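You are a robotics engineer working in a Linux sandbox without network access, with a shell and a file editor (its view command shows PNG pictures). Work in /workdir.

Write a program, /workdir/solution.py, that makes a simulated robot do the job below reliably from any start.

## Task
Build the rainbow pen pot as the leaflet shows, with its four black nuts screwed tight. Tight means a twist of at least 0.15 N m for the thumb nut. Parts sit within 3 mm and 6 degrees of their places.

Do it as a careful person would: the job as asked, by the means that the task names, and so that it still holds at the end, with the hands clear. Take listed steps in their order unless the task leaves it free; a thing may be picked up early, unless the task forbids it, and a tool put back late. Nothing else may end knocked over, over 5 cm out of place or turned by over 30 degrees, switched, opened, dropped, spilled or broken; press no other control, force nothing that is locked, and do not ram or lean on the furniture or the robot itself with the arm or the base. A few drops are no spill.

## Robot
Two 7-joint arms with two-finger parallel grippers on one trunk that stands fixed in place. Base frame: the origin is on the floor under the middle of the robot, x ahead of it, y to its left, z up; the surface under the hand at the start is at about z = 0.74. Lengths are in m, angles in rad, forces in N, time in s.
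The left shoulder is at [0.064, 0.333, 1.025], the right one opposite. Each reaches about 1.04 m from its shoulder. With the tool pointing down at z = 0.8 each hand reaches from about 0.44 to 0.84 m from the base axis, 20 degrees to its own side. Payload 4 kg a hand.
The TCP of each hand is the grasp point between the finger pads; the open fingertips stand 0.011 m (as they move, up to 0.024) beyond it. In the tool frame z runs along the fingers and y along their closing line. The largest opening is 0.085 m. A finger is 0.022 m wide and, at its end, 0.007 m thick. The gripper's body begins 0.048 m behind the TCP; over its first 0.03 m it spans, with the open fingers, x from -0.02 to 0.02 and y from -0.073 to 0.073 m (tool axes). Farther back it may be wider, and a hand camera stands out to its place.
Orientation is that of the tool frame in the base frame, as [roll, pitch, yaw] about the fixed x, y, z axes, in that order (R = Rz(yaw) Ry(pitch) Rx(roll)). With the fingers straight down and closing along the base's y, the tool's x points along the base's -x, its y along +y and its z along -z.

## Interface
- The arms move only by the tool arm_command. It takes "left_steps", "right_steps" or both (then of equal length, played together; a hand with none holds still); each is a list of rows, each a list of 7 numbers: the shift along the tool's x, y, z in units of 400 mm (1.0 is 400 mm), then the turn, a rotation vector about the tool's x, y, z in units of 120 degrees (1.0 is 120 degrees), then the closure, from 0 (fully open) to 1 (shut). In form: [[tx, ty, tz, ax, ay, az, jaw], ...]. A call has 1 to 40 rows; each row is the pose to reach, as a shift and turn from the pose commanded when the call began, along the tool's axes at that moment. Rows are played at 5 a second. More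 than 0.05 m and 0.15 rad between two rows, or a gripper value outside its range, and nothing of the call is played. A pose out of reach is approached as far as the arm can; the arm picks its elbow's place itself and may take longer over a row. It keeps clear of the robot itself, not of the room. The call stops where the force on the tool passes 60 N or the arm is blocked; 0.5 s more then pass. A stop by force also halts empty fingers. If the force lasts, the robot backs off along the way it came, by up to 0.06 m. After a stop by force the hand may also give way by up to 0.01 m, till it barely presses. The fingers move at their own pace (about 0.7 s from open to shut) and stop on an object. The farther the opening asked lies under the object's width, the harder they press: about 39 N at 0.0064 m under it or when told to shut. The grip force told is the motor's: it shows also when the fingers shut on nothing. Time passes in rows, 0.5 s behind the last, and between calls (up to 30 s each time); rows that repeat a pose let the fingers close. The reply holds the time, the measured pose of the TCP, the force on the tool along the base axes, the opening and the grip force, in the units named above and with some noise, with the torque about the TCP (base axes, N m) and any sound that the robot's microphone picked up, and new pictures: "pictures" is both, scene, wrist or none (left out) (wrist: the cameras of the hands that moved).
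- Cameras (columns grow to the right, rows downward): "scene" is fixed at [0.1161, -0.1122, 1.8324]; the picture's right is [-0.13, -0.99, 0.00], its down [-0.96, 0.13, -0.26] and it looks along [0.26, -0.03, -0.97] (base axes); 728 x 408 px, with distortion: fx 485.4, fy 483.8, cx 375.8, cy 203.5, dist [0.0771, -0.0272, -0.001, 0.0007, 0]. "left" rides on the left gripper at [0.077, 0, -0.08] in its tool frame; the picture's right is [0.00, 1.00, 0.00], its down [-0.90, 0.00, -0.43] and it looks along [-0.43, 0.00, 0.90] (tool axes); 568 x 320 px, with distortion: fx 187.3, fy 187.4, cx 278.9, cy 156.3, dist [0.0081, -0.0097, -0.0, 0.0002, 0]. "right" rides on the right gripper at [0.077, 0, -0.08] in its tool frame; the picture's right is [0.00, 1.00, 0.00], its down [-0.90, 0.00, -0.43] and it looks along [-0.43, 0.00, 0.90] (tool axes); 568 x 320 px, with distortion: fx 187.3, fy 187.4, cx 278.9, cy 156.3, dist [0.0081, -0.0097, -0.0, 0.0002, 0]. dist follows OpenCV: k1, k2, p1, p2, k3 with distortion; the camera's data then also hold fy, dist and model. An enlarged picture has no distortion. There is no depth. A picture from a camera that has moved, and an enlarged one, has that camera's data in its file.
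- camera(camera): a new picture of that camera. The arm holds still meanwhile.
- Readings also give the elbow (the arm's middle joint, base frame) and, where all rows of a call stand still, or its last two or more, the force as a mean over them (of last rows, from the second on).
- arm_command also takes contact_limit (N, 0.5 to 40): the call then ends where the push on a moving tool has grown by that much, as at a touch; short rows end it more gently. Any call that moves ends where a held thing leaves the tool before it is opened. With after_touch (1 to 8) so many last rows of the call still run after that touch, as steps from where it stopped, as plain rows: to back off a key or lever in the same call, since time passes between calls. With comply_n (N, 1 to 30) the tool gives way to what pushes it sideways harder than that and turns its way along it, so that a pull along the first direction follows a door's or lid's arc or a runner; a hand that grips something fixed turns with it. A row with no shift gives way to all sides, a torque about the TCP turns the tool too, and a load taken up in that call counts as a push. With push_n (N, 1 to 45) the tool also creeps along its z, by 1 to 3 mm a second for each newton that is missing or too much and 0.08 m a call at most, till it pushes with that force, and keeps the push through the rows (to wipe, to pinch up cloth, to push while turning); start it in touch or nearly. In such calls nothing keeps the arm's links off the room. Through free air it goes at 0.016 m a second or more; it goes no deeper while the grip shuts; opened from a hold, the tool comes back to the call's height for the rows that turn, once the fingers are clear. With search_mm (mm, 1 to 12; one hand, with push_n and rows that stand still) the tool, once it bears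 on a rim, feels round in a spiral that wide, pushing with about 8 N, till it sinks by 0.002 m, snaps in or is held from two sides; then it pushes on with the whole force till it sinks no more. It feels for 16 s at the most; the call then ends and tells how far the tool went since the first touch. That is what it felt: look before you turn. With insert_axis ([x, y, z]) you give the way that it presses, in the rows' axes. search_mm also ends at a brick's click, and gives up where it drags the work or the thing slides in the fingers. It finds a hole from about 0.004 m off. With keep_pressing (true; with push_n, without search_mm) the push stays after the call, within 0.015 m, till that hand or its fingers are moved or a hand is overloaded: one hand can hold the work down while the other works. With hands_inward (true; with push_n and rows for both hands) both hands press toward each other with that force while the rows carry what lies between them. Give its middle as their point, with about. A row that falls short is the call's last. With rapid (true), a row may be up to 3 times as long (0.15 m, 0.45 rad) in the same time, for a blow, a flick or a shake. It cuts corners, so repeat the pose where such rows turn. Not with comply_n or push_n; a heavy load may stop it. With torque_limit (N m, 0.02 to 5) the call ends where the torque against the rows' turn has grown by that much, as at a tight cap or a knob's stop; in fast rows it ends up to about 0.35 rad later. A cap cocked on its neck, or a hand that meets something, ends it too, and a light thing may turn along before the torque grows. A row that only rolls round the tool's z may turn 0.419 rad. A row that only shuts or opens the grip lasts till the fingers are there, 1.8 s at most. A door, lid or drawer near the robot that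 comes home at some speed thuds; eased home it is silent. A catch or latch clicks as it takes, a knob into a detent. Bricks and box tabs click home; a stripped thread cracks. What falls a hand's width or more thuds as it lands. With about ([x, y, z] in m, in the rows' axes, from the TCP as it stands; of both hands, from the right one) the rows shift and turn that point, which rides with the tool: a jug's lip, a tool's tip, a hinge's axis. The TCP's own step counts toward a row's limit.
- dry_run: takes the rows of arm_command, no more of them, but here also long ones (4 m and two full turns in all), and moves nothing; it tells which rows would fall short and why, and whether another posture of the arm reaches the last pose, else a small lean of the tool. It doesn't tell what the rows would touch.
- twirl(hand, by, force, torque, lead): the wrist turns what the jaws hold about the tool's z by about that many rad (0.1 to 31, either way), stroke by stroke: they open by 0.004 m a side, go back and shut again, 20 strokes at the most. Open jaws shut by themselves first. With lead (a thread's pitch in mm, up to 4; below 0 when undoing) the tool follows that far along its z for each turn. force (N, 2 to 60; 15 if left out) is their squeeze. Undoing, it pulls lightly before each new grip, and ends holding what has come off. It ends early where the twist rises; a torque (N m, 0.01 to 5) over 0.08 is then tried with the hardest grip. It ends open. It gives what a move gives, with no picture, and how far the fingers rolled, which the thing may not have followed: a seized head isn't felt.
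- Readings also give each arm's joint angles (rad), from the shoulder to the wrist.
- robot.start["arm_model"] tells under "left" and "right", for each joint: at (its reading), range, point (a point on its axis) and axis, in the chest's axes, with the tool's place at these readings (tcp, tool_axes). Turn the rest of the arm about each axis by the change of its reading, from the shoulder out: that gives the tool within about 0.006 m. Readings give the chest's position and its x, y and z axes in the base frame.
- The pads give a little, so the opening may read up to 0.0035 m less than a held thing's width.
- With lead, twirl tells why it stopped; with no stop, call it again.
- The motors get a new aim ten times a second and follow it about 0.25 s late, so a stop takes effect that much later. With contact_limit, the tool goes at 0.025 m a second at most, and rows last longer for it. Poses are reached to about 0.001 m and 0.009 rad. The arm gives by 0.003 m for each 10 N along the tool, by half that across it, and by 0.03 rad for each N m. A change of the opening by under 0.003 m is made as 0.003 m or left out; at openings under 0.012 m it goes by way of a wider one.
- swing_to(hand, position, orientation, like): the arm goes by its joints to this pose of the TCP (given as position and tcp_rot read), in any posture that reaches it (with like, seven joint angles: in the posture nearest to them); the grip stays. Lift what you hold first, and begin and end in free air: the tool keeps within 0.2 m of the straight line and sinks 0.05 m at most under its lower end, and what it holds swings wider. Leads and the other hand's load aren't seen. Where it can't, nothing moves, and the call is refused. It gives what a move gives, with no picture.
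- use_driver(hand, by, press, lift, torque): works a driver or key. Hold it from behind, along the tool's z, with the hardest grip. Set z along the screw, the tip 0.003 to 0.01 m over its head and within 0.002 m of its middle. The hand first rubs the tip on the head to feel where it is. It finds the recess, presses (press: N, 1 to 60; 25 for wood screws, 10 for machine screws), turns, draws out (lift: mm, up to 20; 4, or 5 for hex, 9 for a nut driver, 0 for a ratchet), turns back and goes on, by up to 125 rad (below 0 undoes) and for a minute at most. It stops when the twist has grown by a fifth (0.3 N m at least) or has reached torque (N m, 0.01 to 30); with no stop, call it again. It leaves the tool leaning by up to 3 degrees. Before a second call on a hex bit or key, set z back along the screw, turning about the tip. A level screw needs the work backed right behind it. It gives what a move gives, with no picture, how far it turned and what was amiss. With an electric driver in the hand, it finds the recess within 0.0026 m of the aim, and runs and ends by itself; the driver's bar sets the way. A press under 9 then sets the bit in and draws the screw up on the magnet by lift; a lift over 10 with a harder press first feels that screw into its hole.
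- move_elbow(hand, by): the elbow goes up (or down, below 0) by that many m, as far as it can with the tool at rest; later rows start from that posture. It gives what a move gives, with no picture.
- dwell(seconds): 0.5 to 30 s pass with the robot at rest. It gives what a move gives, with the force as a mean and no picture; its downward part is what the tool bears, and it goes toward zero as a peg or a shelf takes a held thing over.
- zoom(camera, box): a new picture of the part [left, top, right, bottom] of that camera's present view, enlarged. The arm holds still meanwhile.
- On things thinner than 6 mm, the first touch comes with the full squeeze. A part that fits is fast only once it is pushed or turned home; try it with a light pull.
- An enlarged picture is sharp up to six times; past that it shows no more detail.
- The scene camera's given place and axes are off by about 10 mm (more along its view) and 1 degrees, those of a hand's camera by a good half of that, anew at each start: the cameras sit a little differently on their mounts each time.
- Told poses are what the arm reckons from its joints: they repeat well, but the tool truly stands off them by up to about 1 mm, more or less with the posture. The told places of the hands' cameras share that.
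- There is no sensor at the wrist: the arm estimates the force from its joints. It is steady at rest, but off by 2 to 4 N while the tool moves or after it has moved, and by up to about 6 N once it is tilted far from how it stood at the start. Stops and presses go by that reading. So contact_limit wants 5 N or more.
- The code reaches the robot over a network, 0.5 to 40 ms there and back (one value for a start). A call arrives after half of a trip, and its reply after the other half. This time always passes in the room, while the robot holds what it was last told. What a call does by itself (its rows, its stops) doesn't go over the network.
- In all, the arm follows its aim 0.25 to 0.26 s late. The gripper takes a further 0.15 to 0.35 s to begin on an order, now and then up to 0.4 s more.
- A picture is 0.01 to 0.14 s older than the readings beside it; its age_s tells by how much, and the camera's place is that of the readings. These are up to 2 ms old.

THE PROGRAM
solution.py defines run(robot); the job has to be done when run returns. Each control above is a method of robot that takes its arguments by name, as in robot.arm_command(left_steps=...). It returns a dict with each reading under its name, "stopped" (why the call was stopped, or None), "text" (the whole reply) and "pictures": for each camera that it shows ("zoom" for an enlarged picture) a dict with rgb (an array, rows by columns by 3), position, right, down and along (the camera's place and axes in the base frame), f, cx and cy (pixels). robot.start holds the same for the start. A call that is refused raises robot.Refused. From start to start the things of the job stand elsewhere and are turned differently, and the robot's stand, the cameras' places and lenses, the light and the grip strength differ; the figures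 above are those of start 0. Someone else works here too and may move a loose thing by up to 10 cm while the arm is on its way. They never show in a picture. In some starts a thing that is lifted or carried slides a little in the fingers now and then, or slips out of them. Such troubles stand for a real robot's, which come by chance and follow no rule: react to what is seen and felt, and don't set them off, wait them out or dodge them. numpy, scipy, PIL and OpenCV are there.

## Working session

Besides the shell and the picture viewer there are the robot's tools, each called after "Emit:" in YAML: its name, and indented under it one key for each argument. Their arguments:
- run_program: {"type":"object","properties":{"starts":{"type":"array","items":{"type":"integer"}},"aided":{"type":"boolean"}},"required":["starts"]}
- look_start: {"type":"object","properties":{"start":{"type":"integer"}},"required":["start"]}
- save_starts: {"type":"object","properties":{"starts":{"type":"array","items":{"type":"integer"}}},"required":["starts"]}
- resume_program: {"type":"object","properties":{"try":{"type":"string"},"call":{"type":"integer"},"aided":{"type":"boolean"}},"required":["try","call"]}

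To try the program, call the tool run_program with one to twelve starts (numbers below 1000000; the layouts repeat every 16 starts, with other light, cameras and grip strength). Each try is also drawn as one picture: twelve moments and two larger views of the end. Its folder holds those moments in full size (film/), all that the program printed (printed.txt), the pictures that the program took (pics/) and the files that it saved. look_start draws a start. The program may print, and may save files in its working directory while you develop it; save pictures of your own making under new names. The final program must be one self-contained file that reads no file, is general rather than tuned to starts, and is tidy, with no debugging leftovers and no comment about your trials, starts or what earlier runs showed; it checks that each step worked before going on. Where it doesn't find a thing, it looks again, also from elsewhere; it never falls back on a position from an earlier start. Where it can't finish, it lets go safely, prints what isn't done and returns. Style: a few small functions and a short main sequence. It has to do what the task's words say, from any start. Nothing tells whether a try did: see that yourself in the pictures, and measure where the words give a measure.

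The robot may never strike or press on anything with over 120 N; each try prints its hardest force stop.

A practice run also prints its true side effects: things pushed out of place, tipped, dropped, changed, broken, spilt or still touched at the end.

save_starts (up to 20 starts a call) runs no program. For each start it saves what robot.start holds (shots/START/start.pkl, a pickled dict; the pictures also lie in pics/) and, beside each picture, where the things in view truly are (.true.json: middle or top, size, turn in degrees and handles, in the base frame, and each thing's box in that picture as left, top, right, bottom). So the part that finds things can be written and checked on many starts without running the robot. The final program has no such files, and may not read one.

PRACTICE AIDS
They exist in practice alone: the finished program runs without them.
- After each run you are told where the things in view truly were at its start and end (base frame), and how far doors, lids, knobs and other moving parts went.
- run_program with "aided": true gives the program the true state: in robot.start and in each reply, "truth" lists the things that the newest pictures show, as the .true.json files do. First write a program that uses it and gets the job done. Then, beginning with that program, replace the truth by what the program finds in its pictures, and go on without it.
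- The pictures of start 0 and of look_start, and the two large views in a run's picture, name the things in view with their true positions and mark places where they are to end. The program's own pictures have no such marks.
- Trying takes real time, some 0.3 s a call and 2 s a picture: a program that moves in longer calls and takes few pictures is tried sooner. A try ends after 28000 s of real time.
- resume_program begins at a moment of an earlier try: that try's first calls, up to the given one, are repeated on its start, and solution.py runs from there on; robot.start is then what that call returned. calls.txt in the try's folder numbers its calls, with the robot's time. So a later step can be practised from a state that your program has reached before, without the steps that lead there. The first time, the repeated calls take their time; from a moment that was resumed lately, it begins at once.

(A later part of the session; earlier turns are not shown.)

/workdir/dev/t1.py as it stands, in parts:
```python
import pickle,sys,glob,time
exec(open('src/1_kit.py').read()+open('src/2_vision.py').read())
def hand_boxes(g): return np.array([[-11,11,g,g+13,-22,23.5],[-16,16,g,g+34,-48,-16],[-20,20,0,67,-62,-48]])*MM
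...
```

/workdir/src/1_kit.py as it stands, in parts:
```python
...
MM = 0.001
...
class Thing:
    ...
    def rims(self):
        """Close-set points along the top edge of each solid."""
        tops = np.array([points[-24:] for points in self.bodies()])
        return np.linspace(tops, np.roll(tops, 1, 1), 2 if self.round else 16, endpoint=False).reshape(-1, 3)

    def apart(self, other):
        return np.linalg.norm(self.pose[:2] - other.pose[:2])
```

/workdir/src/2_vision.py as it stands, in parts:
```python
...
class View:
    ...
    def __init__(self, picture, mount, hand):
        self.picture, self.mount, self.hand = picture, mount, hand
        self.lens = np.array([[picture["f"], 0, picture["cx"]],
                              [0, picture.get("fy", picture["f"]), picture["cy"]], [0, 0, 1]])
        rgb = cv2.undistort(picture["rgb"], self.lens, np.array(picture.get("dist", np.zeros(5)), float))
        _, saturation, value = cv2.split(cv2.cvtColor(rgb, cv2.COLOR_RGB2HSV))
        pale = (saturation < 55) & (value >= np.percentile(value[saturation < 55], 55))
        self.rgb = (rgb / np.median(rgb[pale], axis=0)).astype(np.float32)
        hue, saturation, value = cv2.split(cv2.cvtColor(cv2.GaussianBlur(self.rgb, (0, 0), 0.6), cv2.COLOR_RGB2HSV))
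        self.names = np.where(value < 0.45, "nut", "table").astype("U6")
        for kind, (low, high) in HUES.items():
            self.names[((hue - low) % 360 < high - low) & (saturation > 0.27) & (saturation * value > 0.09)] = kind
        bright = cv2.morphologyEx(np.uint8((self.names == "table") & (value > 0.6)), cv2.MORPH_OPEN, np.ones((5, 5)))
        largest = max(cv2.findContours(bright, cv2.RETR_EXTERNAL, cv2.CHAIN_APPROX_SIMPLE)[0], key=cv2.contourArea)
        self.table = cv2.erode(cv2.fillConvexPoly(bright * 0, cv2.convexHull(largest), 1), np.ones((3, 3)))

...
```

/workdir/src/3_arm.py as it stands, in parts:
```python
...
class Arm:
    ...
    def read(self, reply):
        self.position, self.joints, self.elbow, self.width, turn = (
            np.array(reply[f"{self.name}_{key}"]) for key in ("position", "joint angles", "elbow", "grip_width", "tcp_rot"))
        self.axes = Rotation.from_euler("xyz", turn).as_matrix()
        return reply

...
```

```bash
cd /workdir; cat src/3_arm.py src/4_job.py
```

```text
# ---------------------------------------------------------------- moving

def tool_axes(heading, lean):
    """The tool's axes: fingers down, camera toward heading, then tipped so that they point toward lean."""
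    tipped = Rotation.from_rotvec([lean[1], -lean[0], 0]) * Rotation.from_euler("z", heading)
    return tipped.as_matrix() * [1, -1, -1]


def hand_boxes(opening):
    """The half of the hand on its +y side: finger, link, knuckle, palm and camera, as x, y and z ranges."""
    gap = opening / 2 / MM
    return MM * np.array([[-11, 11, gap, gap + 13, -22, 23.5], [-16, 16, gap, gap + 34, -48, -18],
                          [-20, 20, 0, 67, -62, -48], [-38, 38, 0, 45, -160, -82], [-56, 98, 0, 18, -160, -82]])


def clearance(aim, opening, points):
    """How far the hand stays from the points on its way along the fingers to this aim."""
    x, y, z = ((points - aim[:3]) @ tool_axes(aim[3], aim[4:])).T
    return min(np.max([box[0] - x, x - box[1], abs(y) - box[3], z - box[5]], 0).min(initial=1)
               for box in hand_boxes(opening))


def raised(aim, z):
    return np.r_[aim[:2], z, aim[3:]]


class Arm:
    """One arm. An aim is (x, y, z, heading, lean x, lean y) of its tool."""

    def __init__(self, robot, name):
        self.robot, self.name, self.side = robot, name, 1 if name == "left" else -1
        self.shoulder = np.array(robot.start["arm_model"][name]["point"][1]) + robot.start["chest position"]
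        self.mount, self.calibrated, self.opening = np.zeros(6), False, 85 * MM
        self.home = np.array([0.465, 0.46 * self.side, 1.0, 0.3 * self.side, 0, 0])
        self.settle(robot.start)

    def read(self, reply):
        self.position, self.joints, self.elbow, self.width, turn = (
            np.array(reply[f"{self.name}_{key}"]) for key in ("position", "joint angles", "elbow", "grip_width", "tcp_rot"))
        self.axes = Rotation.from_euler("xyz", turn).as_matrix()
        return reply

    def settle(self, reply):
        """Takes the pose at which the robot itself has left the tool as the aim."""
        self.read(reply)
        self.aim = np.r_[self.position, self.bearing(self.position) - self.side * self.joints[6], 0, 0]
        self.aim = self.measured()
        return reply

    def measured(self):
        """The aim that the tool stands at by its readings."""
        x, y, z = self.axes[:, 2]
        lean = np.array([x, y]) / np.sinc(np.arccos(np.clip(-z, -1, 1)) / np.pi)
        turn = tool_axes(self.aim[3], lean).T @ self.axes
        return np.r_[self.position, self.aim[3] - np.arctan2(turn[1, 0], turn[0, 0]), lean]

    def bearing(self, point):
        return np.arctan2(point[1] - self.shoulder[1], point[0] - self.shoulder[0])

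    def twist(self, aim):
        """How far the wrist is rolled from the middle of its range."""
        return wrap(aim[3] - self.bearing(aim))

    def strain(self, aim):
        """How far the wrist lies outside its easy distance from the shoulder."""
        span = np.linalg.norm(aim[:3] - 0.31 * tool_axes(aim[3], aim[4:])[:, 2] - self.shoulder)
        return max(0.26 - span, span - 0.715, 0)

    def holds(self, width):
        return self.opening == 0 and abs(self.width - width) < 2.5 * MM

    def move(self, aim=None, opening=None, step=0.04, turn=0.14, hold=1, **options):
        """Goes straight to an aim; tells whether it got there without a stop."""
        aim = self.aim if aim is None else np.array(aim, float)
        self.opening = self.opening if opening is None else opening
        way = aim - self.aim
        count = int(max(np.linalg.norm(way[:3]) / step, (abs(way[3]) + np.linalg.norm(way[4:])) / turn)) + 1
        path = [self.aim + way * k / count for k in range(1, count + 1)] + [aim] * hold
        for first in range(0, len(path), 20):
            axes, rows = tool_axes(self.aim[3], self.aim[4:]), []
            for stop in path[first:first + 20]:
                rotation = Rotation.from_matrix(axes.T @ tool_axes(stop[3], stop[4:])).as_rotvec()
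                if rows and rotation @ rows[-1][3:6] < -1:
                    rotation *= 1 - 2 * np.pi / np.linalg.norm(rotation)
                rows.append(np.r_[(stop - self.aim)[:3] @ axes / 0.4, rotation / np.radians(120),
                                  1 - self.opening / (85 * MM)].tolist())
            reply = self.read(self.robot.arm_command(**{f"{self.name}_steps": rows}, **options))
            self.aim = stop.copy()
            if reply["stopped"] or np.linalg.norm(self.position - stop[:3]) > 8 * MM:
                self.aim = self.measured()
                return False
        return True

    def travel(self, aim, opening=None):
        """Goes through free air, keeping the wrist's roll in range, the elbow up and the shoulder unwound."""
        aim = np.r_[aim[:3], self.bearing(aim) + self.twist(aim), aim[4:]]
        arrived = self.move(aim, opening)
        if not arrived or self.joints[1] < 0:
            note("UNWIND", self.name, arrived, self.joints, aim)
            self.move(self.home)
            self.settle(self.robot.swing_to(
                hand=self.name, position=self.home[:3].tolist(), orientation=[np.pi, 0, self.home[3]],
                like=[-self.home[3], 0.35, 0, 1.6, 0, 1.2, 0]))
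            note("swung", self.joints, self.aim)
            arrived = self.move(aim)
        self.aim += (self.measured() - self.aim) / 3
        if abs((self.elbow - self.shoulder)[:2] @ unit(self.bearing(aim) + np.pi / 2)) > 0.16:
            self.read(self.robot.move_elbow(hand=self.name, by=0.3))
        return arrived

    def lower(self, aim):
        """Goes slowly to an aim and stops at a touch."""
        return self.move(aim, contact_limit=10, hold=0)

    def lift(self):
        return self.aim[2] > TRAVEL - 2 * MM or self.move(raised(self.aim, TRAVEL), hold=0)

    def park(self):
        if np.linalg.norm(self.position - self.home[:3]) > 0.02:
            self.lift()
            self.travel(self.home)

    def twirl(self):
        """Screws the nut between the fingers on by up to two turns; tells how far and whether it got tight."""
        reply = self.settle(self.robot.twirl(hand=self.name, by=4 * np.pi, lead=1, torque=TWIST))
        self.opening = self.width
        note("twirl", reply["fingers rolled"], reply["strokes"], reply["stopped"], self.aim, self.width)
        return reply["fingers rolled"], "torque asked" in (reply["stopped"] or "")

    def look(self, points=None):
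        """A picture from this hand, enlarged to frame the points if there are any."""
        if points is None:
            reply = self.robot.camera(camera=self.name)
        else:
            x, y, z = ((points - self.position) @ self.axes - [0.077, 0, -0.08]).T
            wide, depth = self.robot.start["pictures"][self.name], 0.903 * z - 0.43 * x
            pixels = np.c_[y, -0.903 * x - 0.43 * z] / depth[:, None] * wide["f"] + [wide["cx"], wide["cy"]]
            size = np.array(wide["rgb"].shape[1::-1])
            half = size * min(0.5, ((np.ptp(pixels, axis=0) / 2 + 16) / size).max())
            middle = np.clip((pixels.min(0) + pixels.max(0)) / 2, half, size - half)
            reply = self.robot.zoom(camera=self.name, box=np.r_[middle - half, middle + half].tolist())
        fingers = [np.array(list(itertools.product(box[:2], box[2:4] * side, box[4:]))) @ self.axes.T + self.position
                   for box in hand_boxes(self.width)[:3] for side in (1, -1)]
        return View(next(iter(reply["pictures"].values())), self.mount, fingers)


# ---------------------------------------------------------------- gripping

class Grip:
    """A way to hold a part: with which arm, turned how far from it, shifted along it and leaning."""

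    def __init__(self, arm, part, turn, shift, lean):
        self.arm, self.part, self.turn, self.lean = arm, part, turn, np.array(lean)
        self.opening = part.size[1] + 10 * MM
        self.plain = arm.name == "right" and not shift and not self.lean.any()
        x, y, z = tool_axes(0, lean)[2]
        corner = abs(x) * 11 * MM + abs(y) * (self.opening / 2 + 7 * MM)
        self.inside = np.array([-shift, 0, FINGERTIP + (part.size[2] / 2 - 2.5 * MM - corner) / z])

    def aim(self, pose=None):
        """The aim at which the fingers stand round the part at this pose, just clear of what it rests on."""
        pose = self.part.pose if pose is None else pose
        heading = pose[5] + self.turn
        lean = self.lean @ [unit(heading), unit(heading + np.pi / 2)]
        return np.r_[pose[:3] - tool_axes(heading, lean) @ self.inside, heading, lean]

    def cost(self, obstacles):
        aim = self.aim()
        strain = max(self.arm.strain(aim), self.arm.strain(raised(aim, TRAVEL)))
        room = clearance(aim, self.opening, obstacles)
        return (strain / MM + max(0, 3 - room / MM) * 2 + max(0, 1 - room / 0.02) + abs(self.arm.twist(aim)) ** 3 / 20
                + 4 * (not self.plain) + abs(self.lean) @ [6, 15] + 50 * abs(self.inside[0]))

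    def holds(self):
        return self.arm.holds(self.part.size[1])

    def carry(self):
        """Sets the part's pose to where the hand should be holding it."""
        self.part.pose = np.r_[self.arm.position + self.arm.axes @ self.inside, 0, 0, self.arm.measured()[3] - self.turn]

    def measure(self, view):
        """Finds how the part sits in the fingers; tells how far that is from how it was thought to."""
        part, before = self.part, self.inside
        keep("held", held=(part.kind, part.pose), mount=self.arm.mount)
        fit(view, part, part.flat, [4 * MM, 2 * MM, MM])
        self.inside = (part.pose[:3] - self.arm.position) @ self.arm.axes
        self.turn = self.arm.measured()[3] - part.pose[5]
        note("held", part.kind, (self.inside - before) * 1000, agreement(view, part), self.arm.width, truth_in_hand(self.arm))
        return np.linalg.norm(self.inside - before) if agreement(view, part) > 0.45 else np.inf

    def take(self):
        """Shuts the fingers on the part and lifts it; tells whether they hold it."""
        arm, aim = self.arm, self.aim()
        aim[3] = arm.aim[3] + wrap(aim[3] - arm.aim[3])
        start = aim - np.r_[tool_axes(aim[3], aim[4:])[:, 2], 0, 0, 0] * 22 * MM
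        arm.move(raised(start, TRAVEL), hold=0)
        if arm.lower(start) and arm.lower(aim):
            arm.move(opening=0)
        if self.holds() and (not self.plain or self.measure(arm.look(self.part.bodies()[0])) < 5 * MM):
            return arm.lift() and self.holds()
        note("MISSED", self.part.kind, arm.width, (arm.position - aim[:3]) * 1000)
        return False

    def release(self):
        self.arm.move(opening=self.opening)
        self.arm.lift()


def grips(arm, part):
    turns = np.arange(0, 2 * np.pi, np.pi / 8 if part.round else np.pi)
    shifts = [0] if part.round else [0, -0.02, 0.02, -0.035, 0.035]
    leans = itertools.product([0, -0.2, 0.2, -0.45, 0.45], [0] if part.round else [0, -0.2, 0.2])
    return [Grip(arm, part, *choice) for choice in itertools.product(turns, shifts, leans)]


# ---------------------------------------------------------------- the table

class Table:
    """What lies on the table, and the two arms that work at it."""

    def __init__(self, robot):
        self.left, self.right = Arm(robot, "left"), Arm(robot, "right")
        self.loose, self.field, self.pot, self.leaflet = [], [], None, None
        self.surveys = itertools.cycle([(0.45, 0), (0.39, -0.08), (0.52, 0.08)])

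    def use(self, arm):
        """Gets the other arm out of this one's way."""
        (self.left if arm is self.right else self.right).park()

    def sweep(self, arm, x, stations):
        """Pictures from above a row of stations, out with the camera on one side and back with it on the other."""
        self.use(arm)
        arm.lift()
        views = []
        for heading, row in ((-np.pi / 2, stations), (np.pi / 2, stations[::-1])):
            for y in row:
                arm.travel([x, y, 1.03, heading, 0, 0], opening=85 * MM)
                views.append(arm.look())
        if not arm.calibrated:
            arm.calibrated = calibrate(views, 30 * MM) and calibrate(views, 8 * MM)
            note("mount", arm.name, arm.mount * 1000, arm.calibrated)
        return views

    def survey(self):
        """Finds the loose parts, the base and the leaflet; each call looks from other places."""
        x, shift = next(self.surveys)
        views = (self.sweep(self.left, x, np.array([-0.02, 0.2]) + shift)
                 + self.sweep(self.right, x, np.array([-0.55, -0.35, -0.15, 0.05]) + shift))
        things = [max(group, key=lambda seen: seen[1].score * seen[0].scale(seen[1].pose[:3]))[1]
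                  for group in sightings(views, 8 * MM, self.pot)]
        self.pot = self.pot or next((thing for thing in things if thing.kind == "wood"), None)
        self.loose = [thing for thing in things if thing.kind != "wood"]
        self.field += [thing.pose[:2] for thing in things]
        if self.leaflet is None:
            self.leaflet = tall_points(views)
        note("SURVEY", "".join(sorted(t.kind[:2] for t in self.loose)), len(self.loose), self.pot and self.pot.pose, len(self.leaflet))
        keep("survey", loose=[(t.kind, t.pose) for t in self.loose], leaflet=self.leaflet)

    def obstacles(self, part=None):
        """Points on everything but this part."""
        return np.vstack([self.leaflet] + [thing.rims() for thing in self.loose + [self.pot] if thing is not part])

    def best_grip(self, parts):
        costs = {}
        for part in parts:
            points = self.obstacles(part)
            points = points[np.linalg.norm(points[:, :2] - part.pose[:2], axis=1) < 0.22]
            costs.update({grip: grip.cost(points) for arm in (self.right, self.left) for grip in grips(arm, part)})
        best = min(costs, key=costs.get)
        note("grip", best.arm.name, best.part.kind, best.aim(), "shift", best.inside[0], "cost", costs[best])
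        return best

    def confirm(self, arm, part):
        """Looks at a part and round it; tells whether all lies as it was thought to."""
        found, unchanged = False, True
        for frame in (part.pose[:3] + 0.07 * np.array([[1, 1, 0], [1, -1, 0], [-1, -1, 0], [-1, 1, 0]]), None):
            view = arm.look(frame)
            for thing in (thing for kind, _ in LAYERS for thing in find(view, kind, self.pot) if thing.apart(part) < 0.16):
                known = next((other for other in self.loose if other.kind == thing.kind and other.apart(thing) < 17 * MM), None)
                if known is None:
                    note("STRAY", thing.kind, thing.pose[[0, 1, 5]], thing.score)
                    self.loose.append(thing)
                    unchanged = False
                    continue
                turned = 0 if thing.round else wrap(thing.pose[5] - known.pose[5], np.pi)
                if known is part or known.apart(thing) > 6 * MM or abs(turned) > 0.12:
                    note("seen", thing.kind, (thing.pose - known.pose)[:2] * 1000, turned, thing.score)
                    unchanged &= known.apart(thing) < 6 * MM and abs(turned) < 0.12
                    known.pose = np.r_[thing.pose[:5], known.pose[5] + turned]
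                found |= known is part
            if found:
                return unchanged
        note("LOST", part.kind, part.pose[[0, 1, 5]])
        self.loose.remove(part)
        return False

    def approach(self, kind):
        """Hovers over a part of this kind till a picture confirms where it lies; gives the grip for it."""
        surveys = 0
        for _ in range(16):
            parts = [part for part in self.loose if part.kind == kind]
            if parts:
                grip = self.best_grip(parts)
                self.use(grip.arm)
                grip.arm.travel(raised(grip.aim(), TRAVEL), opening=grip.opening)
                if self.confirm(grip.arm, grip.part):
                    return grip
            elif (surveys := surveys + 1) <= 3:
                self.survey()
        raise Unfinished(f"no {kind} part could be found")

    def free_place(self, grip):
        """A pose on the table, clear of everything, at which the right hand can take the part plainly."""
        part = grip.part
        spots = np.mgrid[0.2:0.8:0.01, -0.7:0.3:0.01].reshape(2, -1).T
        spots = spots[Delaunay(self.field).find_simplex(spots) >= 0]
        others = cKDTree(self.obstacles(part)[:, :2])
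        away = np.linalg.norm(spots - self.pot.pose[:2], axis=1)
        awkward = sum(np.maximum(0, abs(np.linalg.norm(spots - arm.shoulder[:2], axis=1) - 0.47) - 0.16)
                      for arm in (self.right, grip.arm))
        choices = []
        for yaw in part.pose[5] + np.array([0, -0.5, 0.5, -1, 1]):
            line = np.linspace(-0.5, 0.5, 5)[:, None] * (part.size[0] - part.size[1]) * unit(yaw)
            room = others.query(spots[:, None] + line)[0].min(1)
            costs = np.maximum(0, 45 * MM - room) * 10 + np.maximum(0, 0.17 - away) * 5 + awkward * 10 + away / 10
            pose = np.r_[spots[costs.argmin()], TABLE + part.size[2] / 2, 0, 0, yaw]
            choices.append((costs.min() + abs(grip.arm.twist(grip.aim(pose))) ** 3 / 500, pose))
        note("free", min(choices, key=lambda choice: choice[0]))
        return min(choices, key=lambda choice: choice[0])[1]

    def put_down(self, grip):
        """Lays what the hand carries, if anything, on a free place of the table and lets go."""
        arm, part = grip.arm, grip.part
        if arm.opening == 0 and arm.width > 4 * MM and arm.position[2] > TABLE + 40 * MM:
            part.pose = self.free_place(grip)
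            arm.lift()
            arm.travel(raised(grip.aim(), TRAVEL))
            arm.lower(raised(arm.aim, grip.aim()[2] - MM))
        empty = arm.opening == 0 and arm.width <= 4 * MM
        grip.release()
        if empty:
            note("EMPTY", part.kind)
            self.survey()


# ---------------------------------------------------------------- building

def slots():
    """The leaflet's steps: each part's kind and its pose on the base."""
    floor = 9 * MM
    for kind, places in LAYERS:
        height = np.ptp(SHAPES[kind][:, 2])
        for x, y, yaw in places:
            yield kind, np.array([x, y, floor + height / 2, 0, 0, yaw])
        floor += height


def locate_pot(table, yaw=0, grip=None):
    """Measures the pot from above, with the camera along this direction of the base; gives the picture."""
    arm, pot = table.right, table.pot
    for _ in range(4):
        aims = [np.r_[pot.pose[:2], TRAVEL, pot.pose[5] + yaw + turn, 0, 0] for turn in (0, np.pi)]
        arm.travel(min(aims, key=lambda aim: abs(arm.twist(aim))))
        held, before = [grip.part] if grip else [], pot.pose.copy()
        if grip:
            grip.carry()
        view = arm.look(np.vstack([body for thing in [pot] + held for body in thing.bodies()]))
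        keep("pot", pot=(pot.pose, pot.solids), held=grip and (grip.part.kind, grip.part.pose), mount=arm.mount)
        fit(view, pot, pot.flat, [5 * MM, 2 * MM, MM], held)
        note("pot", (pot.pose - before)[[0, 1, 5]] * 1000, agreement(view, pot, held))
        if abs(pot.pose - before) @ [1, 1, 0, 0, 0, POST] < 4 * MM and agreement(view, pot, held) > 0.55:
            return view
        if agreement(view, pot, held) < 0.65:
            search(arm.look(), pot)
            note("SEARCH", (pot.pose - before)[[0, 1, 5]] * 1000)
    raise Unfinished("the pot could not be made out")


def thread_on(table, grip, slot):
    """Lowers the held part over its posts to its slot; tells whether it got there."""
    arm, part, pot = grip.arm, grip.part, table.pot
    for _ in range(3):
        view = locate_pot(table, slot[5], grip)
        if not grip.holds() or grip.measure(view) > 1.2 * MM:
            note("SLID")
            return False
        turn = 0 if part.round else wrap(pot.pose[5] + slot[5] - part.pose[5], np.pi)
        target = np.r_[place(slot[:3], pot.pose), 0, 0, part.pose[5] + turn]
        target[2] += 4 * MM * (part.kind == "nut")
        aim = grip.aim(target)
        arm.move(raised(aim, TRAVEL), hold=0)
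        if grip.holds():
            arm.lower(aim)
            note("down", (arm.measured() - aim) * 1000, REC.log[-1][2][arm.name + "_ft_force"])
        if grip.holds() and arm.position[2] < aim[2] + 3.5 * MM:
            return True
        note("BLOCKED")
        arm.lift()
    return False


def shows_new_part(table, kind, slot):
    """Whether the part just let go of is seen at its slot; if so, it is part of the pot from now on."""
    pot = table.pot
    pot.solids.append((kind, place(SHAPES[kind], slot)))
    for attempt in range(3):
        view = locate_pot(table, slot[5] + attempt * np.pi / 2) if attempt else table.right.look(np.vstack(pot.bodies()))
        keep("new", pot=(pot.pose, pot.solids), mount=table.right.mount)
        note("new", agreement(view, pot, last=True), agreement(view, pot))
        if agreement(view, pot, last=True) > 0.3:
            return True
    pot.solids.pop()
    return False


def add(table, kind, slot):
    """Fetches a part of this kind and fits it at its slot, a pose on the base."""
    for _ in range(10):
        grip = table.approach(kind)
        fitted = False
        try:
            fitted = grip.take() and grip.plain and thread_on(table, grip, slot)
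        finally:
            if not fitted:
                table.put_down(grip)
        if fitted:
            table.loose.remove(grip.part)
            if kind == "nut":
                grip.arm.twirl()
            grip.release()
            if shows_new_part(table, kind, slot):
                return
    raise Unfinished(f"a {kind} part could not be fitted")


# ---------------------------------------------------------------- tightening

def steady(table, nuts):
    """The left hand takes one of these nuts from the side; gives the aim to go back to."""
    arm, points, choices = table.left, table.obstacles(), []
    for nut, heading in itertools.product(nuts, np.radians([-90, -105, -75])):
        along = np.r_[tool_axes(heading, 1.3 * unit(heading))[:, 2], 0, 0, 0]
        aim = np.r_[nut[:2], nut[2] + 7 * MM, heading, 1.3 * unit(heading)] - along * 11 * MM
        room = clearance(aim, 44 * MM, points[(points[:, 2] > nut[2]) & (np.linalg.norm(points - nut, axis=1) > 0.03)])
        choices.append((arm.strain(aim - along * 0.1) + max(0, 0.04 - room) + abs(heading + np.pi / 2) / 100, aim, along))
    _, aim, along = min(choices, key=lambda choice: choice[0])
    if arm.move(aim - along * 0.1, opening=44 * MM) and arm.lower(aim):
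        arm.move(opening=0)
    note("steady", np.array([c[0] for c in choices]), aim, arm.width, arm.joints)
    return aim - along * 0.1


def tighten(arm, nut):
    """Screws a nut down till it withstands the twist twice running; tells whether it did."""
    rolled, tight, seated = 0, False, False
    arm.travel(np.r_[nut[:2], TRAVEL, -0.3, 0, 0])
    for _ in range(8):
        if not seated and arm.lower(np.r_[nut[:2], nut[2] + 18 * MM, arm.aim[3], 0, 0]):
            was_tight, (roll, tight) = tight, arm.twirl()
            rolled += roll
            seated = was_tight and tight and roll < 1
    note("TIGHT", seated, rolled)
    arm.lift()
    return seated


def turn_pot(table):
    """Turns the pot half round on the table, by the top stick that suits the wrist's range best."""
    arm, pot = table.right, table.pot
    middle = arm.bearing(pot.pose) + np.pi / 2
    start = min((np.r_[place(slot[:3], pot.pose) + [0, 0, 20 * MM], middle + wrap(pot.pose[5] + slot[5] - middle, np.pi), 0, 0]
                 for kind, slot in slots() if kind in ("blue", "purple")), key=lambda aim: abs(aim[3] - middle))
    arm.travel(raised(start, TRAVEL), opening=30 * MM)
    if arm.lower(start) and arm.move(opening=0) and arm.holds(18 * MM):
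        arm.move(np.r_[2 * pot.pose[:2] - start[:2], start[2], start[3] - np.pi, 0, 0], step=0.01, turn=0.08)
        pot.pose[5] += arm.aim[3] - start[3]
    note("turned", start, arm.aim, arm.joints)
    arm.move(opening=30 * MM)
    arm.lift()


def tighten_nuts(table):
    """Tightens the nuts on the pot's right half while the left hand holds it, and turns it round for the rest."""
    left, right, loose = table.left, table.right, set(range(4))
    for _ in range(7):
        locate_pot(table)
        if not loose:
            return
        nuts = [place(slot[:3], table.pot.pose) for kind, slot in slots() if kind == "nut"]
        on_right = {number for number in range(4) if nuts[number][1] < table.pot.pose[1] + 5 * MM}
        if not loose & on_right:
            turn_pot(table)
            continue
        right.travel(np.r_[nuts[min(loose & on_right)][:2], TRAVEL, -0.3, 0, 0], opening=36 * MM)
        back = steady(table, [nut for number, nut in enumerate(nuts) if number not in on_right])
        try:
            loose -= {number for number in sorted(loose & on_right) if left.holds(26 * MM) and tighten(right, nuts[number])}
        finally:
            left.move(opening=44 * MM)
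            left.move(back)
            left.park()
    if loose:
        raise Unfinished(f"{len(loose)} of the nuts could not be tightened")


def run(robot):
    table = Table(robot)
    try:
        for _ in range(3):
            if table.pot is None:
                table.survey()
        if table.pot is None:
            raise Unfinished("the base could not be found")
        for kind, slot in slots():
            add(table, kind, slot)
        tighten_nuts(table)
        print("The pot is built and its four nuts are tight.")
    except (Unfinished, robot.Refused) as reason:
        print("Not done:", reason)
    table.right.park()
```

```bash
cd /workdir; cat dev/build.sh dev/log.py dev/q1.py dev/resume.py dev/lib.py dev/sv.py; ls runs shots
```

```text
#!/bin/bash
cd /workdir; cat src/[0-9]_*.py "$@" dev/log.py > solution.py; python3 -c "import solution"


# ======================= DEV WRAPPER =======================
import pickle, time, traceback, sys
class Rec:
    def __init__(s, robot):
        s.r = robot; s.start = robot.start; s.Refused = robot.Refused; s.log = [('start', {}, robot.start, '')]
    def __getattr__(s, name):
        f = getattr(s.r, name)
        def call(**kw):
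            r = f(**kw)
            who = '/'.join(x.name for x in traceback.extract_stack()[-5:-1])
            d = dict(r); d.pop('text', None) if not r.get('stopped') and name == 'arm_command' and 'sound' not in r['text'] and 'heard' not in r['text'] else None
            s.log.append((name, kw, d, who))
            if r.get('stopped'): note('STOP', who, r['stopped'][:150])
            return r
        return call
REC = None
NOTES = []
def note(*a):
    t = next((e[2]['time'] for e in REC.log[::-1] if 'time' in e[2]), 0)
    NOTES.append('[%d %.0fs] ' % (len(REC.log) - 1, t) + ' '.join(str(np.round(x, 4).tolist()) if isinstance(x, (np.ndarray, float, np.floating)) else str(x) for x in a))
def keep(tag, **kw): REC.log.append(('keep:' + tag, kw, {}, '')) if False else KEPT.append((tag, len(REC.log) - 1, pickle.dumps(kw)))
KEPT = []
_run = run
def run(robot):
    global REC
    REC = Rec(robot); t0 = time.time()
    try:
        _run(REC)
    except Exception:
        NOTES.append(traceback.format_exc()); print(traceback.format_exc()[-600:])
    finally:
        open('notes.txt', 'w').write('\n'.join(NOTES) + '\n')
        pickle.dump((REC.log, KEPT), open('log.pkl', 'wb'))
        print('wall %.0f cpu %.0f' % (time.time() - t0, time.process_time()))
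def truth_in_hand(arm):
    t = REC.log[-1][2].get('truth') or []
    near = [o for o in t if 'centre' in o and 'base' not in o['name'] and np.linalg.norm(np.array(o['centre']) - arm.position) < 0.045]
    return [(((np.array(o['centre']) - arm.position) @ arm.axes * 1000).round(1).tolist(), o.get('tilt')) for o in near]
def run(robot):
    table = Table(robot); L = table.left
    table.survey()
    table.right.park()
    L.move([0.36, -0.1, 1.03, 1.57, 0, 0]); note("a", L.joints)
    L.move([0.30, 0.62, 1.03, 1.5, 0, 0]); note("b", L.joints)
    L.travel([0.5, 0.1, 1.0, 0, 0, 0]); note("c", L.joints)
    for kind, slot in list(slots())[:2]:
        add(table, kind, slot)
    grip = table.approach("bead"); note(grip.take()); table.put_down(grip)
    add(table, "nut", list(slots())[-1][1])


def resumed(robot, pose, count, mounts):
    robot.start = dict(robot.start)
    robot.start["arm_model"] = {"left": {"point": [0, np.array([0.0641, 0.3335, 0.0])]}, "right": {"point": [0, np.array([0.0591, -0.3353, 0.0])]}}
    pic = dict(f=187.3, cx=278.9, cy=156.3, rgb=np.zeros((320, 568, 3)))
    robot.start["pictures"] = {"left": pic, "right": pic}
    job = Table(robot)
    job.pot = Thing("wood", *pose)
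    for kind, slot in list(slots())[:count]:
        job.pot.solids.append((kind, place(SHAPES[kind], slot)))
    job.right.mount[:], job.left.mount[:] = np.array(mounts) / 1000
    job.right.calibrated = job.left.calibrated = True
    job.leaflet = np.zeros((0, 3))
    return job
M13 = [[-4.94, 4.31, 4.16, -3.24, 4.15, 8.32], [-0.22, 2.70, 1.62, 2.55, -7.91, -4.54]]
def last(key, arm="right"):
    return np.array(next(e[2][arm + "_" + key] for e in REC.log[::-1] if arm + "_" + key in e[2]))
import pickle,sys,glob,time,os
sys.path.insert(0,'/workdir/dev')
from mont import mont
def note(*a): pass
def keep(*a,**k): pass
def truth_in_hand(a): pass
for f in sorted(glob.glob('/workdir/src/[0-9]_*.py')): exec(compile(open(f).read(),f,'exec'))
np.set_printoptions(linewidth=200,precision=4,suppress=True)
COL=dict(table=(255,255,255),nut=(0,0,0),bead=(200,100,255),red=(0,0,255),orange=(0,128,255),wood=(90,150,190),yellow=(0,255,255),green=(0,160,0),blue=(255,0,0),purple=(160,0,110))
def cmap(v):
    im=np.zeros(v.names.shape+(3,),'u1')
    for k,c in COL.items(): im[v.names==k]=c
    return im
class Run:
    def __init__(s,name):
        d=glob.glob(f'/workdir/runs/{name}')[-1];s.dir=d
        s.log,k=pickle.load(open(d+'/log.pkl','rb'));s.kept=[(t,i,pickle.loads(b)) for t,i,b in k];s.mounts={'left':np.zeros(6),'right':np.zeros(6)}
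        for l in open(d+'/notes.txt'):
            if '] mount' in l: s.mounts[l.split()[3]]=np.array(eval(l[l.index('[',2):l.rindex(']')+1]))/1000
    def state(s,i,arm):
        for e in s.log[i::-1]:
            if arm+'_position' in e[2]: r=e[2];return np.array(r[arm+'_position']),Rotation.from_euler('xyz',r[arm+'_tcp_rot']).as_matrix(),r[arm+'_grip_width']
    def view(s,i,mount=None):
        n,kw,r,_=s.log[i];arm=kw['camera'];p,R,w=s.state(i,arm)
        fingers=[np.array(list(itertools.product(b[:2],b[2:4]*side,b[4:])))@R.T+p for b in hand_boxes(w)[:3] for side in (1,-1)]
        v=View(next(iter(r['pictures'].values())),s.mounts[arm] if mount is None else mount,fingers);v.truth=r.get('truth');return v
    def shots(s): return [i for i,e in enumerate(s.log) if e[0] in('camera','zoom')]
def draw(view,things,k=2,hand=True):
    im=cv2.resize(np.clip(view.rgb[:,:,::-1]*200,0,255).astype('u1'),None,fx=k,fy=k,interpolation=cv2.INTER_CUBIC)
    for b in view.hand if hand else []:
        c,p=hull(view,b);cv2.polylines(im,[((p[c]+.5)*k).astype(int)],True,(255,255,0),1)
    for t in things:
        P,N,_=outline(view,t,[o for o in things if o is not t])
        for u in view.project(place(P,t.pose)): cv2.circle(im,tuple((((u+.5)*k-.5)*16).astype(int).tolist()),16,(0,255,0),-1,cv2.LINE_AA,4)
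        u=view.project(t.pose[:3])*k
        if hasattr(t,'score'): cv2.putText(im,'%s %.2f'%(t.kind[:2],t.score),(int(u[0])+8,int(u[1])-8),0,.45,(0,0,255),1,cv2.LINE_AA)
    return im
def shown(v): return draw(v,[x for k in SHAPES for x in find(v,k)])
import sys; sys.path.insert(0,'/workdir/dev')
from lib import *
def survey_views(name):
    d=glob.glob(f'/workdir/runs/{name}')[-1]
    r=Run(name);end=next(i for t,i,k in r.kept if t=='survey')
    r.mounts={'left':np.zeros(6),'right':np.zeros(6)}
    V={'left':[],'right':[]}
    for i in r.shots():
        if i<=end: V[r.log[i][1]['camera']].append(r.view(i))
    for a in V: calibrate(V[a],30*MM) and calibrate(V[a],8*MM)
    return r,V['left']+V['right']
if __name__=='__main__':
  for name in sys.argv[1:]:
    r,views=survey_views(name)
    truth={(o['name'],tuple(o['centre'])) for v in views for o in v.truth or []}
    out=[];worst=0
    for g in sightings(views,8*MM):
        t=max(g,key=lambda s:s[1].score*s[0].scale(s[1].pose[:3]))[1]
        e=min([np.linalg.norm(np.array(c[:2])-t.pose[:2]) for n,c in truth] or [0])
        if t.kind!='nut': worst=max(worst,e)
        out.append((t.kind,len(g),t))
    print(name,len(out),' '.join(f'{k[:2]}{n}' for k,n,t in sorted(out,key=lambda o:o[:2])),'worst %.1f'%(worst*1000),[(t.pose[:2].round(3).tolist(),round(float(t.score),2)) for k,n,t in out if t.score<.7])
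runs:
002_start15
003_start15
004_start15
005_start15
006_start15
007_start15
008_start15
010_start1
010_start12
010_start3
010_start7
011_start7
013_start4
014_start4
015_start4
016_start4
017_start7
018_start16

shots:
0
1
10
11
12
13
14
15
16
17
18
19
2
20
21
22
23
24
25
26
27
28
29
3
30
31
4
5
6
7
8
9
```

View /workdir/start0/pics/000_scene.png

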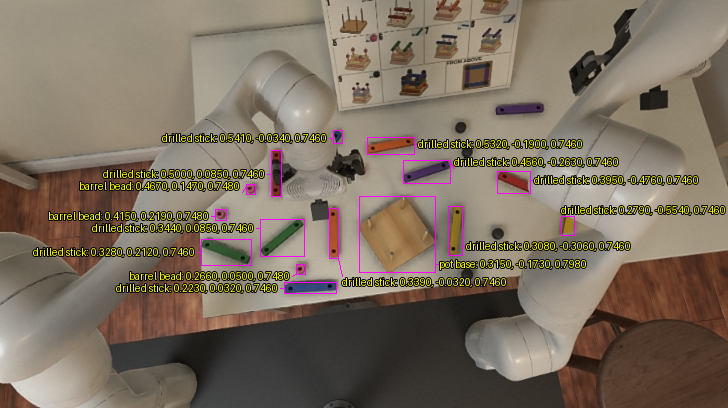

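```bash
cd /workdir; cat runs/018_start16/notes.txt | head -50; ls runs/018_start16 runs/016_start4; cat runs/016_start4/notes.txt
```

```text
[11 18s] mount left [-0.3469, -0.4943, 8.609, 5.3297, -4.8807, -2.7617] True
[29 44s] mount right [0.6451, -0.7255, -3.418, -3.0499, 0.5604, 0.5688] True
[29 44s] SURVEY bebebebeblblgrgrnununuororpupurereyeye 19 None 30
[31 62s] a [1.506, 0.698, 1.11, 1.22, -0.611, 1.562, -2.073]
[32 67s] b [1.756, -0.195, 2.606, 1.724, 0.103, 1.244, -0.672]
[33 70s] UNWIND left True [3.035, -0.642, 2.157, 1.396, 0.536, 1.384, -0.88] [0.5, 0.1, 1.0, 0.0, 0.0, 0.0]
[35 80s] swung [-0.286, 0.319, 0.035, 1.623, -0.009, 1.197, 0.024] [0.4653, 0.4601, 1.0, 0.298, -0.0011, 0.0034]
[36 83s] c [0.354, 0.492, -0.204, 1.365, 0.099, 1.292, -0.567]
Traceback (most recent call last):
  File "solution.py", line 863, in run
    _run(REC)
    ~~~~^^^^^
  File "solution.py", line 831, in run
    add(table, kind, slot)
    ~~~^^^^^^^^^^^^^^^^^^^
  File "solution.py", line 721, in add
    grip = table.approach(kind)
  File "solution.py", line 605, in approach
    grip = self.best_grip(parts)
  File "solution.py", line 568, in best_grip
    points = self.obstacles(part)
  File "solution.py", line 563, in obstacles
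    return np.vstack([self.leaflet] + [thing.rims() for thing in self.loose + [self.pot] if thing is not part])
                                       ^^^^^^^^^^
AttributeError: 'NoneType' object has no attribute 'rims'

runs/016_start4:
calls.txt
film
film.png
log.pkl
notes.txt
pics
printed.txt
solution.py

runs/018_start16:
calls.txt
film
film.png
log.pkl
notes.txt
pics
printed.txt
solution.py
[2 817s] pot [-0.4402, -0.3532, -0.4995] [1.0, nan, nan, nan, nan, nan, nan, nan, nan, 0.0, 0.0, 0.9, 1.0, 0.7, 0.9, nan, nan, nan, nan, 1.0, 0.0, 0.9, 0.9, 1.0, 1.0, 0.9, 0.7, 0.8, 0.9]
[6 830s] back True [0.2047, 0.086, -0.8899, -4.1654, -1.731, 3.983] [3.044, -1.018, 2.796, 1.874, -1.511, 1.049, 2.855] [0.4169, 0.3471, 1.2482]
[9 834s] at True [0.4047, -0.2272, -0.8091, -1.7597, 0.8915, 3.9875] [3.053, -1.265, 2.361, 1.738, -1.548, 0.593, 2.939] [0.46, 0.3491, 1.1548] [-0.8, -0.6, -1.9]
[10 835s] held 0.0255 [-0.4, -0.7, -2.0]
[12 839s] nut True True [-0.5073, 0.0887, -0.4, 3.9782, 2.0672, -0.2789]
[13 889s] twirl ['fingers rolled: 12.497', 'strokes: 5'] None [1.7927, -0.3113, -1.6, -3080.0108, 12.3756, 4.2874] [-0.15, 0.16, -0.04] [0.9, 1.0, 1.5] [-0.3, -0.8, -2.5] 0.0384
[15 949s] twirl ['fingers rolled: 12.497', 'strokes: 5'] None [1.5927, -0.2113, -2.8, -3023.1059, 18.2369, -5.9675] [0.08, 0.02, -0.04] [0.2, -0.4, 0.0] [-1.3, 0.0, -2.1] 0.038
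[17 972s] STOP <module>/run/run/tighten the twist at the wrist rose to the torque asked for
[17 972s] twirl ['fingers rolled: 0.925', 'strokes: 3', 'stopped: the twist at the wrist rose to the torque asked for'] the twist at the wrist rose to the torque asked for [0.9927, -0.4113, -2.4, -915.9396, 19.65, -6.9786] [-0.04, 0.15, 0.02] [0.8, 0.5, 1.1] [-3.6, 0.1, -2.1] 0.038
[24 979s] pot [-0.211, -0.3502, 7.7371] [1.0, nan, nan, nan, nan, nan, nan, nan, nan, 0.0, 0.0, 1.0, 0.9, 0.7, 0.9, nan, nan, nan, nan, 1.0, 0.0, 0.9, 0.9, 1.0, 1.0, nan, nan, 0.9, 0.9]
[27 987s] turn grip 0.0179 3.1
[29 996s] turned True [1.9, -1.1, 1.4] [-0.4531, -0.9964, -0.3, 0.7675, -0.6202, -1.9916]
[33 1002s] pot [-2.2022, -0.5815, -12.513] [1.0, nan, nan, nan, nan, nan, nan, nan, nan, 0.0, 0.3, 0.9, 0.8, 0.9, 0.7, nan, nan, nan, nan, 0.0, 1.0, 0.9, 1.0, 1.0, 1.0, 0.7, 1.0, nan, 0.8]
```

```bash
cd /workdir; python3 - <<'E'
import re
p='src/4_job.py';s=open(p).read()
s=s.replace("self.loose, self.field, self.pot, self.leaflet = [], [], None, None","self.loose, self.strays, self.field, self.pot, self.leaflet = [], [], [], None, None")
s=s.replace('''        self.loose = [thing for thing in things if thing.kind != "wood"]
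''','''        self.loose, self.strays = [thing for thing in things if thing.kind != "wood"], []
''')
s=s.replace('''        return np.vstack([self.leaflet] + [thing.rims() for thing in self.loose + [self.pot] if thing is not part])''','''        things = self.loose + self.strays + [self.pot]
        return np.vstack([self.leaflet] + [thing.rims() for thing in things if thing is not part])''')
s=s.replace('''                known = next((other for other in self.loose if other.kind == thing.kind and other.apart(thing) < 17 * MM), None)''','''                known = next((other for other in self.loose + self.strays
                              if other.kind == thing.kind and other.apart(thing) < 17 * MM), None)''')
s=s.replace("self.loose.append(thing)","self.strays.append(thing)")
open(p,'w').write(s)
p='src/2_vision.py';s=open(p).read()
s=s.replace('''        largest = max(cv2.findContours(bright, cv2.RETR_EXTERNAL, cv2.CHAIN_APPROX_SIMPLE)[0], key=cv2.contourArea)
''','''        patches = cv2.findContours(bright, cv2.RETR_EXTERNAL, cv2.CHAIN_APPROX_SIMPLE)[0]
        largest = max(patches, key=cv2.contourArea, default=np.zeros((1, 2), np.int32))
''')
open(p,'w').write(s)
E
dev/build.sh dev/q1.py
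```

```text
(no output)
```

Emit:
run_program:
  starts: [16]
  aided: true

```text
start 16: the program ran to its end; ended at 420 s after 197 calls; force stops 0; side effects: none; picture: runs/019_start16/film.png
truly, at the start (base frame, m): pot base middle [0.315, -0.173, 0.798], turned -155.0 degrees; drilled stick middle [0.395, -0.476, 0.746], turned -123.0 degrees; drilled stick middle [0.5, 0.085, 0.746], turned 175.0 degrees; drilled stick middle [0.532, -0.19, 0.746], turned -86.0 degrees; drilled stick middle [0.339, -0.032, 0.746], turned -5.0 degrees; drilled stick middle [0.279, -0.554, 0.746], turned -25.0 degrees; drilled stick middle [0.308, -0.306, 0.746], turned -16.0 degrees; barrel bead middle [0.467, 0.147, 0.748], turned -4.0 degrees; barrel bead middle [0.479, -0.113, 0.748], turned 99.0 degrees; barrel bead middle [0.415, 0.219, 0.748], turned -101.0 degrees; barrel bead middle [0.266, 0.05, 0.748], turned -165.0 degrees; drilled stick middle [0.328, 0.212, 0.746], turned 62.0 degrees; drilled stick middle [0.344, 0.085, 0.746], turned 124.0 degrees; drilled stick middle [0.541, -0.034, 0.746], turned -43.0 degrees; drilled stick middle [0.223, 0.032, 0.746], turned -94.0 degrees; drilled stick middle [0.456, -0.263, 0.746], turned -79.0 degrees
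truly, at the end (base frame, m): pot base middle [0.316, -0.173, 0.798], turned -156.0 degrees; drilled stick middle [0.355, -0.156, 0.764], turned -66.0 degrees; drilled stick middle [0.277, -0.191, 0.764], turned -66.0 degrees; drilled stick middle [0.532, -0.19, 0.746], turned -86.0 degrees; drilled stick middle [0.339, -0.032, 0.746], turned -5.0 degrees; drilled stick middle [0.279, -0.554, 0.746], turned -25.0 degrees; drilled stick middle [0.308, -0.306, 0.746], turned -16.0 degrees; barrel bead middle [0.412, -0.319, 0.748], turned -32.0 degrees; barrel bead middle [0.479, -0.113, 0.748], turned 99.0 degrees; barrel bead middle [0.415, 0.219, 0.748], turned -101.0 degrees; barrel bead middle [0.266, 0.05, 0.748], turned -165.0 degrees; drilled stick middle [0.328, 0.212, 0.746], turned 62.0 degrees; drilled stick middle [0.344, 0.085, 0.746], turned 124.0 degrees; drilled stick middle [0.541, -0.034, 0.746], turned -43.0 degrees; drilled stick middle [0.223, 0.032, 0.746], turned -94.0 degrees; drilled stick middle [0.456, -0.263, 0.746], turned -79.0 degrees
Traceback (most recent call last):
  File "solution.py", line 869, in run
    _run(REC)
    ~~~~^^^^^
  File "solution.py", line 839, in run
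    add(table, "nut", list(slots())[-1][1])
    ~~~^^^^^^^^^^^^^^^^^^^^^^^^^^^^^^^^^^^^
  File "solution.py", line 741, in add
    raise Unfinished(f"a {kind} part could not be fitted")
<run_path>.Unfinished: a nut part could not be fitted

wall 314 cpu 21
```

```bash
cd /workdir; cut -c1-220 runs/019_start16/notes.txt | head -120
```

```text
[11 19s] mount left [-1.0324, 0.204, 7.8148, 6.2785, -3.8083, -1.1754] True
[29 45s] mount right [1.287, -0.2387, -3.5616, -1.8499, -0.941, 0.0704] True
[29 45s] SURVEY bebebebeblblgrgrnunununuororpupurereyeye 20 [0.315, -0.1722, 0.749, 0.0, 0.0, 2.0034] 23
[31 62s] a [1.511, 0.702, 1.122, 1.22, -0.618, 1.569, -2.072]
[32 67s] b [1.737, -0.201, 2.585, 1.723, 0.108, 1.248, -0.674]
[33 71s] UNWIND left True [3.028, -0.641, 2.152, 1.403, 0.534, 1.379, -0.878] [0.5, 0.1, 1.0, 0.0, 0.0, 0.0]
[35 80s] swung [-0.295, 0.318, 0.03, 1.628, -0.01, 1.192, 0.026] [0.465, 0.4605, 0.9996, 0.298, 0.0039, 0.0008]
[36 83s] c [0.374, 0.497, -0.171, 1.356, 0.084, 1.302, -0.553]
[36 83s] grip right red [0.4997, 0.0855, 0.766, 6.1904, 0.0, 0.0] shift 0.0 cost 0.0312
[39 90s] seen red [-1.3537, -0.4476] -0.0018 1.0
[44 99s] held red [-0.3344, 0.0579, 0.599] 1.0 0.018 [([0.8, -0.4, 20.6], 0)]
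[48 106s] pot [0.9054, -0.9194, 3.7053] 0.6531
[48 106s] held red [1.0939, 0.2058, -0.0003] 0.9556 0.018 [([1.8, -0.3, 20.2], 0)]
[50 112s] down [-0.5605, 0.3204, 0.3013, -1.7545, -3.2608, -1.5081] [-1.0, 1.5, -0.3]
[53 115s] new 1.0 0.8607
[53 115s] grip right red [0.3947, -0.4757, 0.766, 0.9966, 0.0, 0.0] shift 0.0 cost 0.1349
[55 117s] seen red [0.1249, -1.0437] 0.0019 1.0
[60 127s] held red [-0.6953, 0.0513, 0.4022] 1.0 0.018 [([0.6, -0.2, 20.4], 0)]
[63 131s] pot [0.1562, 0.2294, -2.4809] 0.8264
[63 131s] held red [0.6928, 0.2975, -0.0003] 1.0 0.018 [([0.8, -0.5, 20.3], 0)]
[65 138s] down [-0.2069, 0.3897, 0.2982, 4.0296, -0.5935, -2.4868] [-1.1, -0.2, 1.0]
[68 140s] new 1.0 0.9623
[68 140s] grip right bead [0.468, 0.1473, 0.766, 7.0669, 0.0, 0.0] shift 0.0 cost 0.0
[70 143s] seen bead [-0.5223, -1.3747] 0 1.0
[75 152s] held bead [-1.2461, -0.0142, -0.3023] 0.9873 0.0203 [([1.1, -0.6, 17.7], 0)]
[76 154s] True
[76 154s] free (np.float64(0.017477015346079445), array([ 0.41      , -0.32      ,  0.748     ,  0.        ,  0.        ,
        2.63995641]))
[80 166s] grip right nut [0.5532, -0.3619, 0.766, 6.3448, 0.0, 0.0] shift 0.0 cost 0.0001
[82 168s] seen nut [-0.556, 0.138] 0 0.6857
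[87 177s] held nut [-1.2813, 0.13, -0.7016] 0.5618 0.0252 []
[90 183s] pot [0.0613, -0.0972, 2.5979] 0.9377
[90 183s] held nut [1.5625, 0.5589, -0.002] 0.8378 0.0252 []
[90 183s] SLID
[90 183s] free (np.float64(0.017547420318556686), array([ 0.44      , -0.05      ,  0.74975   ,  0.        ,  0.        ,
        3.36081331]))
[94 195s] grip right nut [0.4894, -0.3661, 0.766, 5.9257, 0.0, 0.0] shift 0.0 cost 0.0012
[96 198s] seen nut [-0.4795, 0.3168] 0 0.6667
[101 207s] held nut [-0.9844, 0.1183, 0.0025] 0.2083 0.0261 []
[101 207s] MISSED nut 0.0261 [-0.5295, 0.7348, 0.0]
[103 210s] grip right nut [0.44, -0.05, 0.766, 6.5024, 0.0, 0.0] shift 0.0 cost 0.0038
[105 213s] seen nut [-0.3977, 1.2657] 0 0.6875
[110 222s] held nut [-1.7542, 0.0249, 0.3035] 0.5052 0.0261 []
[113 226s] pot [0.0054, 0.2251, -0.2412] 0.9359
[113 226s] held nut [1.0766, 0.5484, 0.0009] 0.825 0.0261 []
[113 226s] SLID
[113 226s] free (np.float64(0.017534715923032386), array([ 0.44      , -0.05      ,  0.74975   ,  0.        ,  0.        ,
        4.15281491]))
[117 239s] grip right nut [0.44, -0.05, 0.766, 6.509, 0.0, 0.0] shift 0.0 cost 0.0036
[119 241s] seen nut [-1.1928, 0.8123] 0 0.6875
[124 251s] held nut [-1.3688, 0.2073, 0.3035] 0.5556 0.0252 []
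[127 257s] pot [0.1444, -0.2262, -0.2032] 0.9316
[127 257s] held nut [1.6065, 0.3195, 0.0033] 0.8421 0.0252 []
[127 257s] SLID
[127 257s] free (np.float64(0.017539440053875394), array([ 0.44      , -0.05      ,  0.74975   ,  0.        ,  0.        ,
        4.93281989]))
[131 270s] grip right nut [0.44, -0.05, 0.766, 6.5036, 0.0, 0.0] shift 0.0 cost 0.0037
[133 272s] seen nut [-1.5834, -0.1247] 0 0.6875
[138 282s] held nut [-1.0026, 0.0127, 0.602] 0.5208 0.0261 []
[141 288s] pot [-0.1304, 0.1328, 0.4105] 0.9333
[141 288s] held nut [0.9483, 0.5031, -0.0009] 0.8462 0.0261 []
[143 292s] STOP add/thread_on/lower/move stopped in row 1 (right hand): the force on the tool changed by as much as was asked; the commanded pose now lies on the row's line, as far along as t
[143 292s] down [-0.7016, -0.3022, 1.2989, -0.0092, -2.4179, -3.3258] [-2.4, 0.4, -0.1]
[144 342s] twirl 12.566 5 None [0.2946, -0.2305, 0.8761, -1.142, -0.0015, 0.0048] 0.0389
[147 344s] new 0.2245 0.7519
[149 347s] pot [-0.8528, -1.1684, -14.7151] 0.9504
[149 347s] new 0 0.9504
[151 350s] pot [1.1739, 0.4074, 0.6399] 0.9335
[151 350s] new 0 0.9335
[151 350s] grip right nut [0.4874, -0.3648, 0.766, 5.533, 0.0, 0.0] shift 0.0 cost 0.0158
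[154 356s] seen nut [1.7383, -0.2449] 0 0.6071
[159 365s] held nut [-1.6943, 0.7915, 0.503] 0.1474 0.0255 []
[159 365s] MISSED nut 0.0255 [0.5765, 0.4561, 0.5]
[161 368s] grip right nut [0.4879, -0.3641, 0.766, 5.533, 0.0, 0.0] shift 0.0 cost 0.016
[163 369s] seen nut [1.2615, -0.7896] 0 0.6071
[168 378s] held nut [-1.5592, 0.6855, 0.1026] 0.1474 0.0255 []
[168 378s] MISSED nut 0.0255 [0.5603, 0.5633, 0.1]
[170 381s] grip right nut [0.4881, -0.3638, 0.766, 5.533, 0.0, 0.0] shift 0.0 cost 0.016
[172 382s] seen nut [1.3358, -1.046] 0 0.6429
[177 391s] held nut [-1.4663, 0.9506, -0.1003] 0.1474 0.0255 []
[177 391s] MISSED nut 0.0255 [0.4139, 0.3326, -0.1]
[179 394s] grip right nut [0.4881, -0.3641, 0.766, 5.533, 0.0, 0.0] shift 0.0 cost 0.0159
[181 395s] seen nut [1.1949, -0.5772] 0 0.6429
[186 404s] held nut [-1.8953, 0.5576, 0.203] 0.1383 0.0255 []
[186 404s] MISSED nut 0.0255 [0.2093, -0.1946, 0.2]
[188 407s] grip right nut [0.4877, -0.364, 0.766, 5.533, 0.0, 0.0] shift 0.0 cost 0.016
[190 408s] seen nut [1.5329, -0.8874] 0 0.6786
[195 417s] held nut [-2.0792, 0.5471, -0.3967] 0.1383 0.0255 []
[195 417s] MISSED nut 0.0255 [0.3383, -0.6417, -0.4]
Traceback (most recent call last):
  File "solution.py", line 869, in run
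    _run(REC)
    ~~~~^^^^^
  File "solution.py", line 839, in run
    add(table, "nut", list(slots())[-1][1])
    ~~~^^^^^^^^^^^^^^^^^^^^^^^^^^^^^^^^^^^^
  File "solution.py", line 741, in add
    raise Unfinished(f"a {kind} part could not be fitted")
<run_path>.Unfinished: a nut part could not be fitted
```

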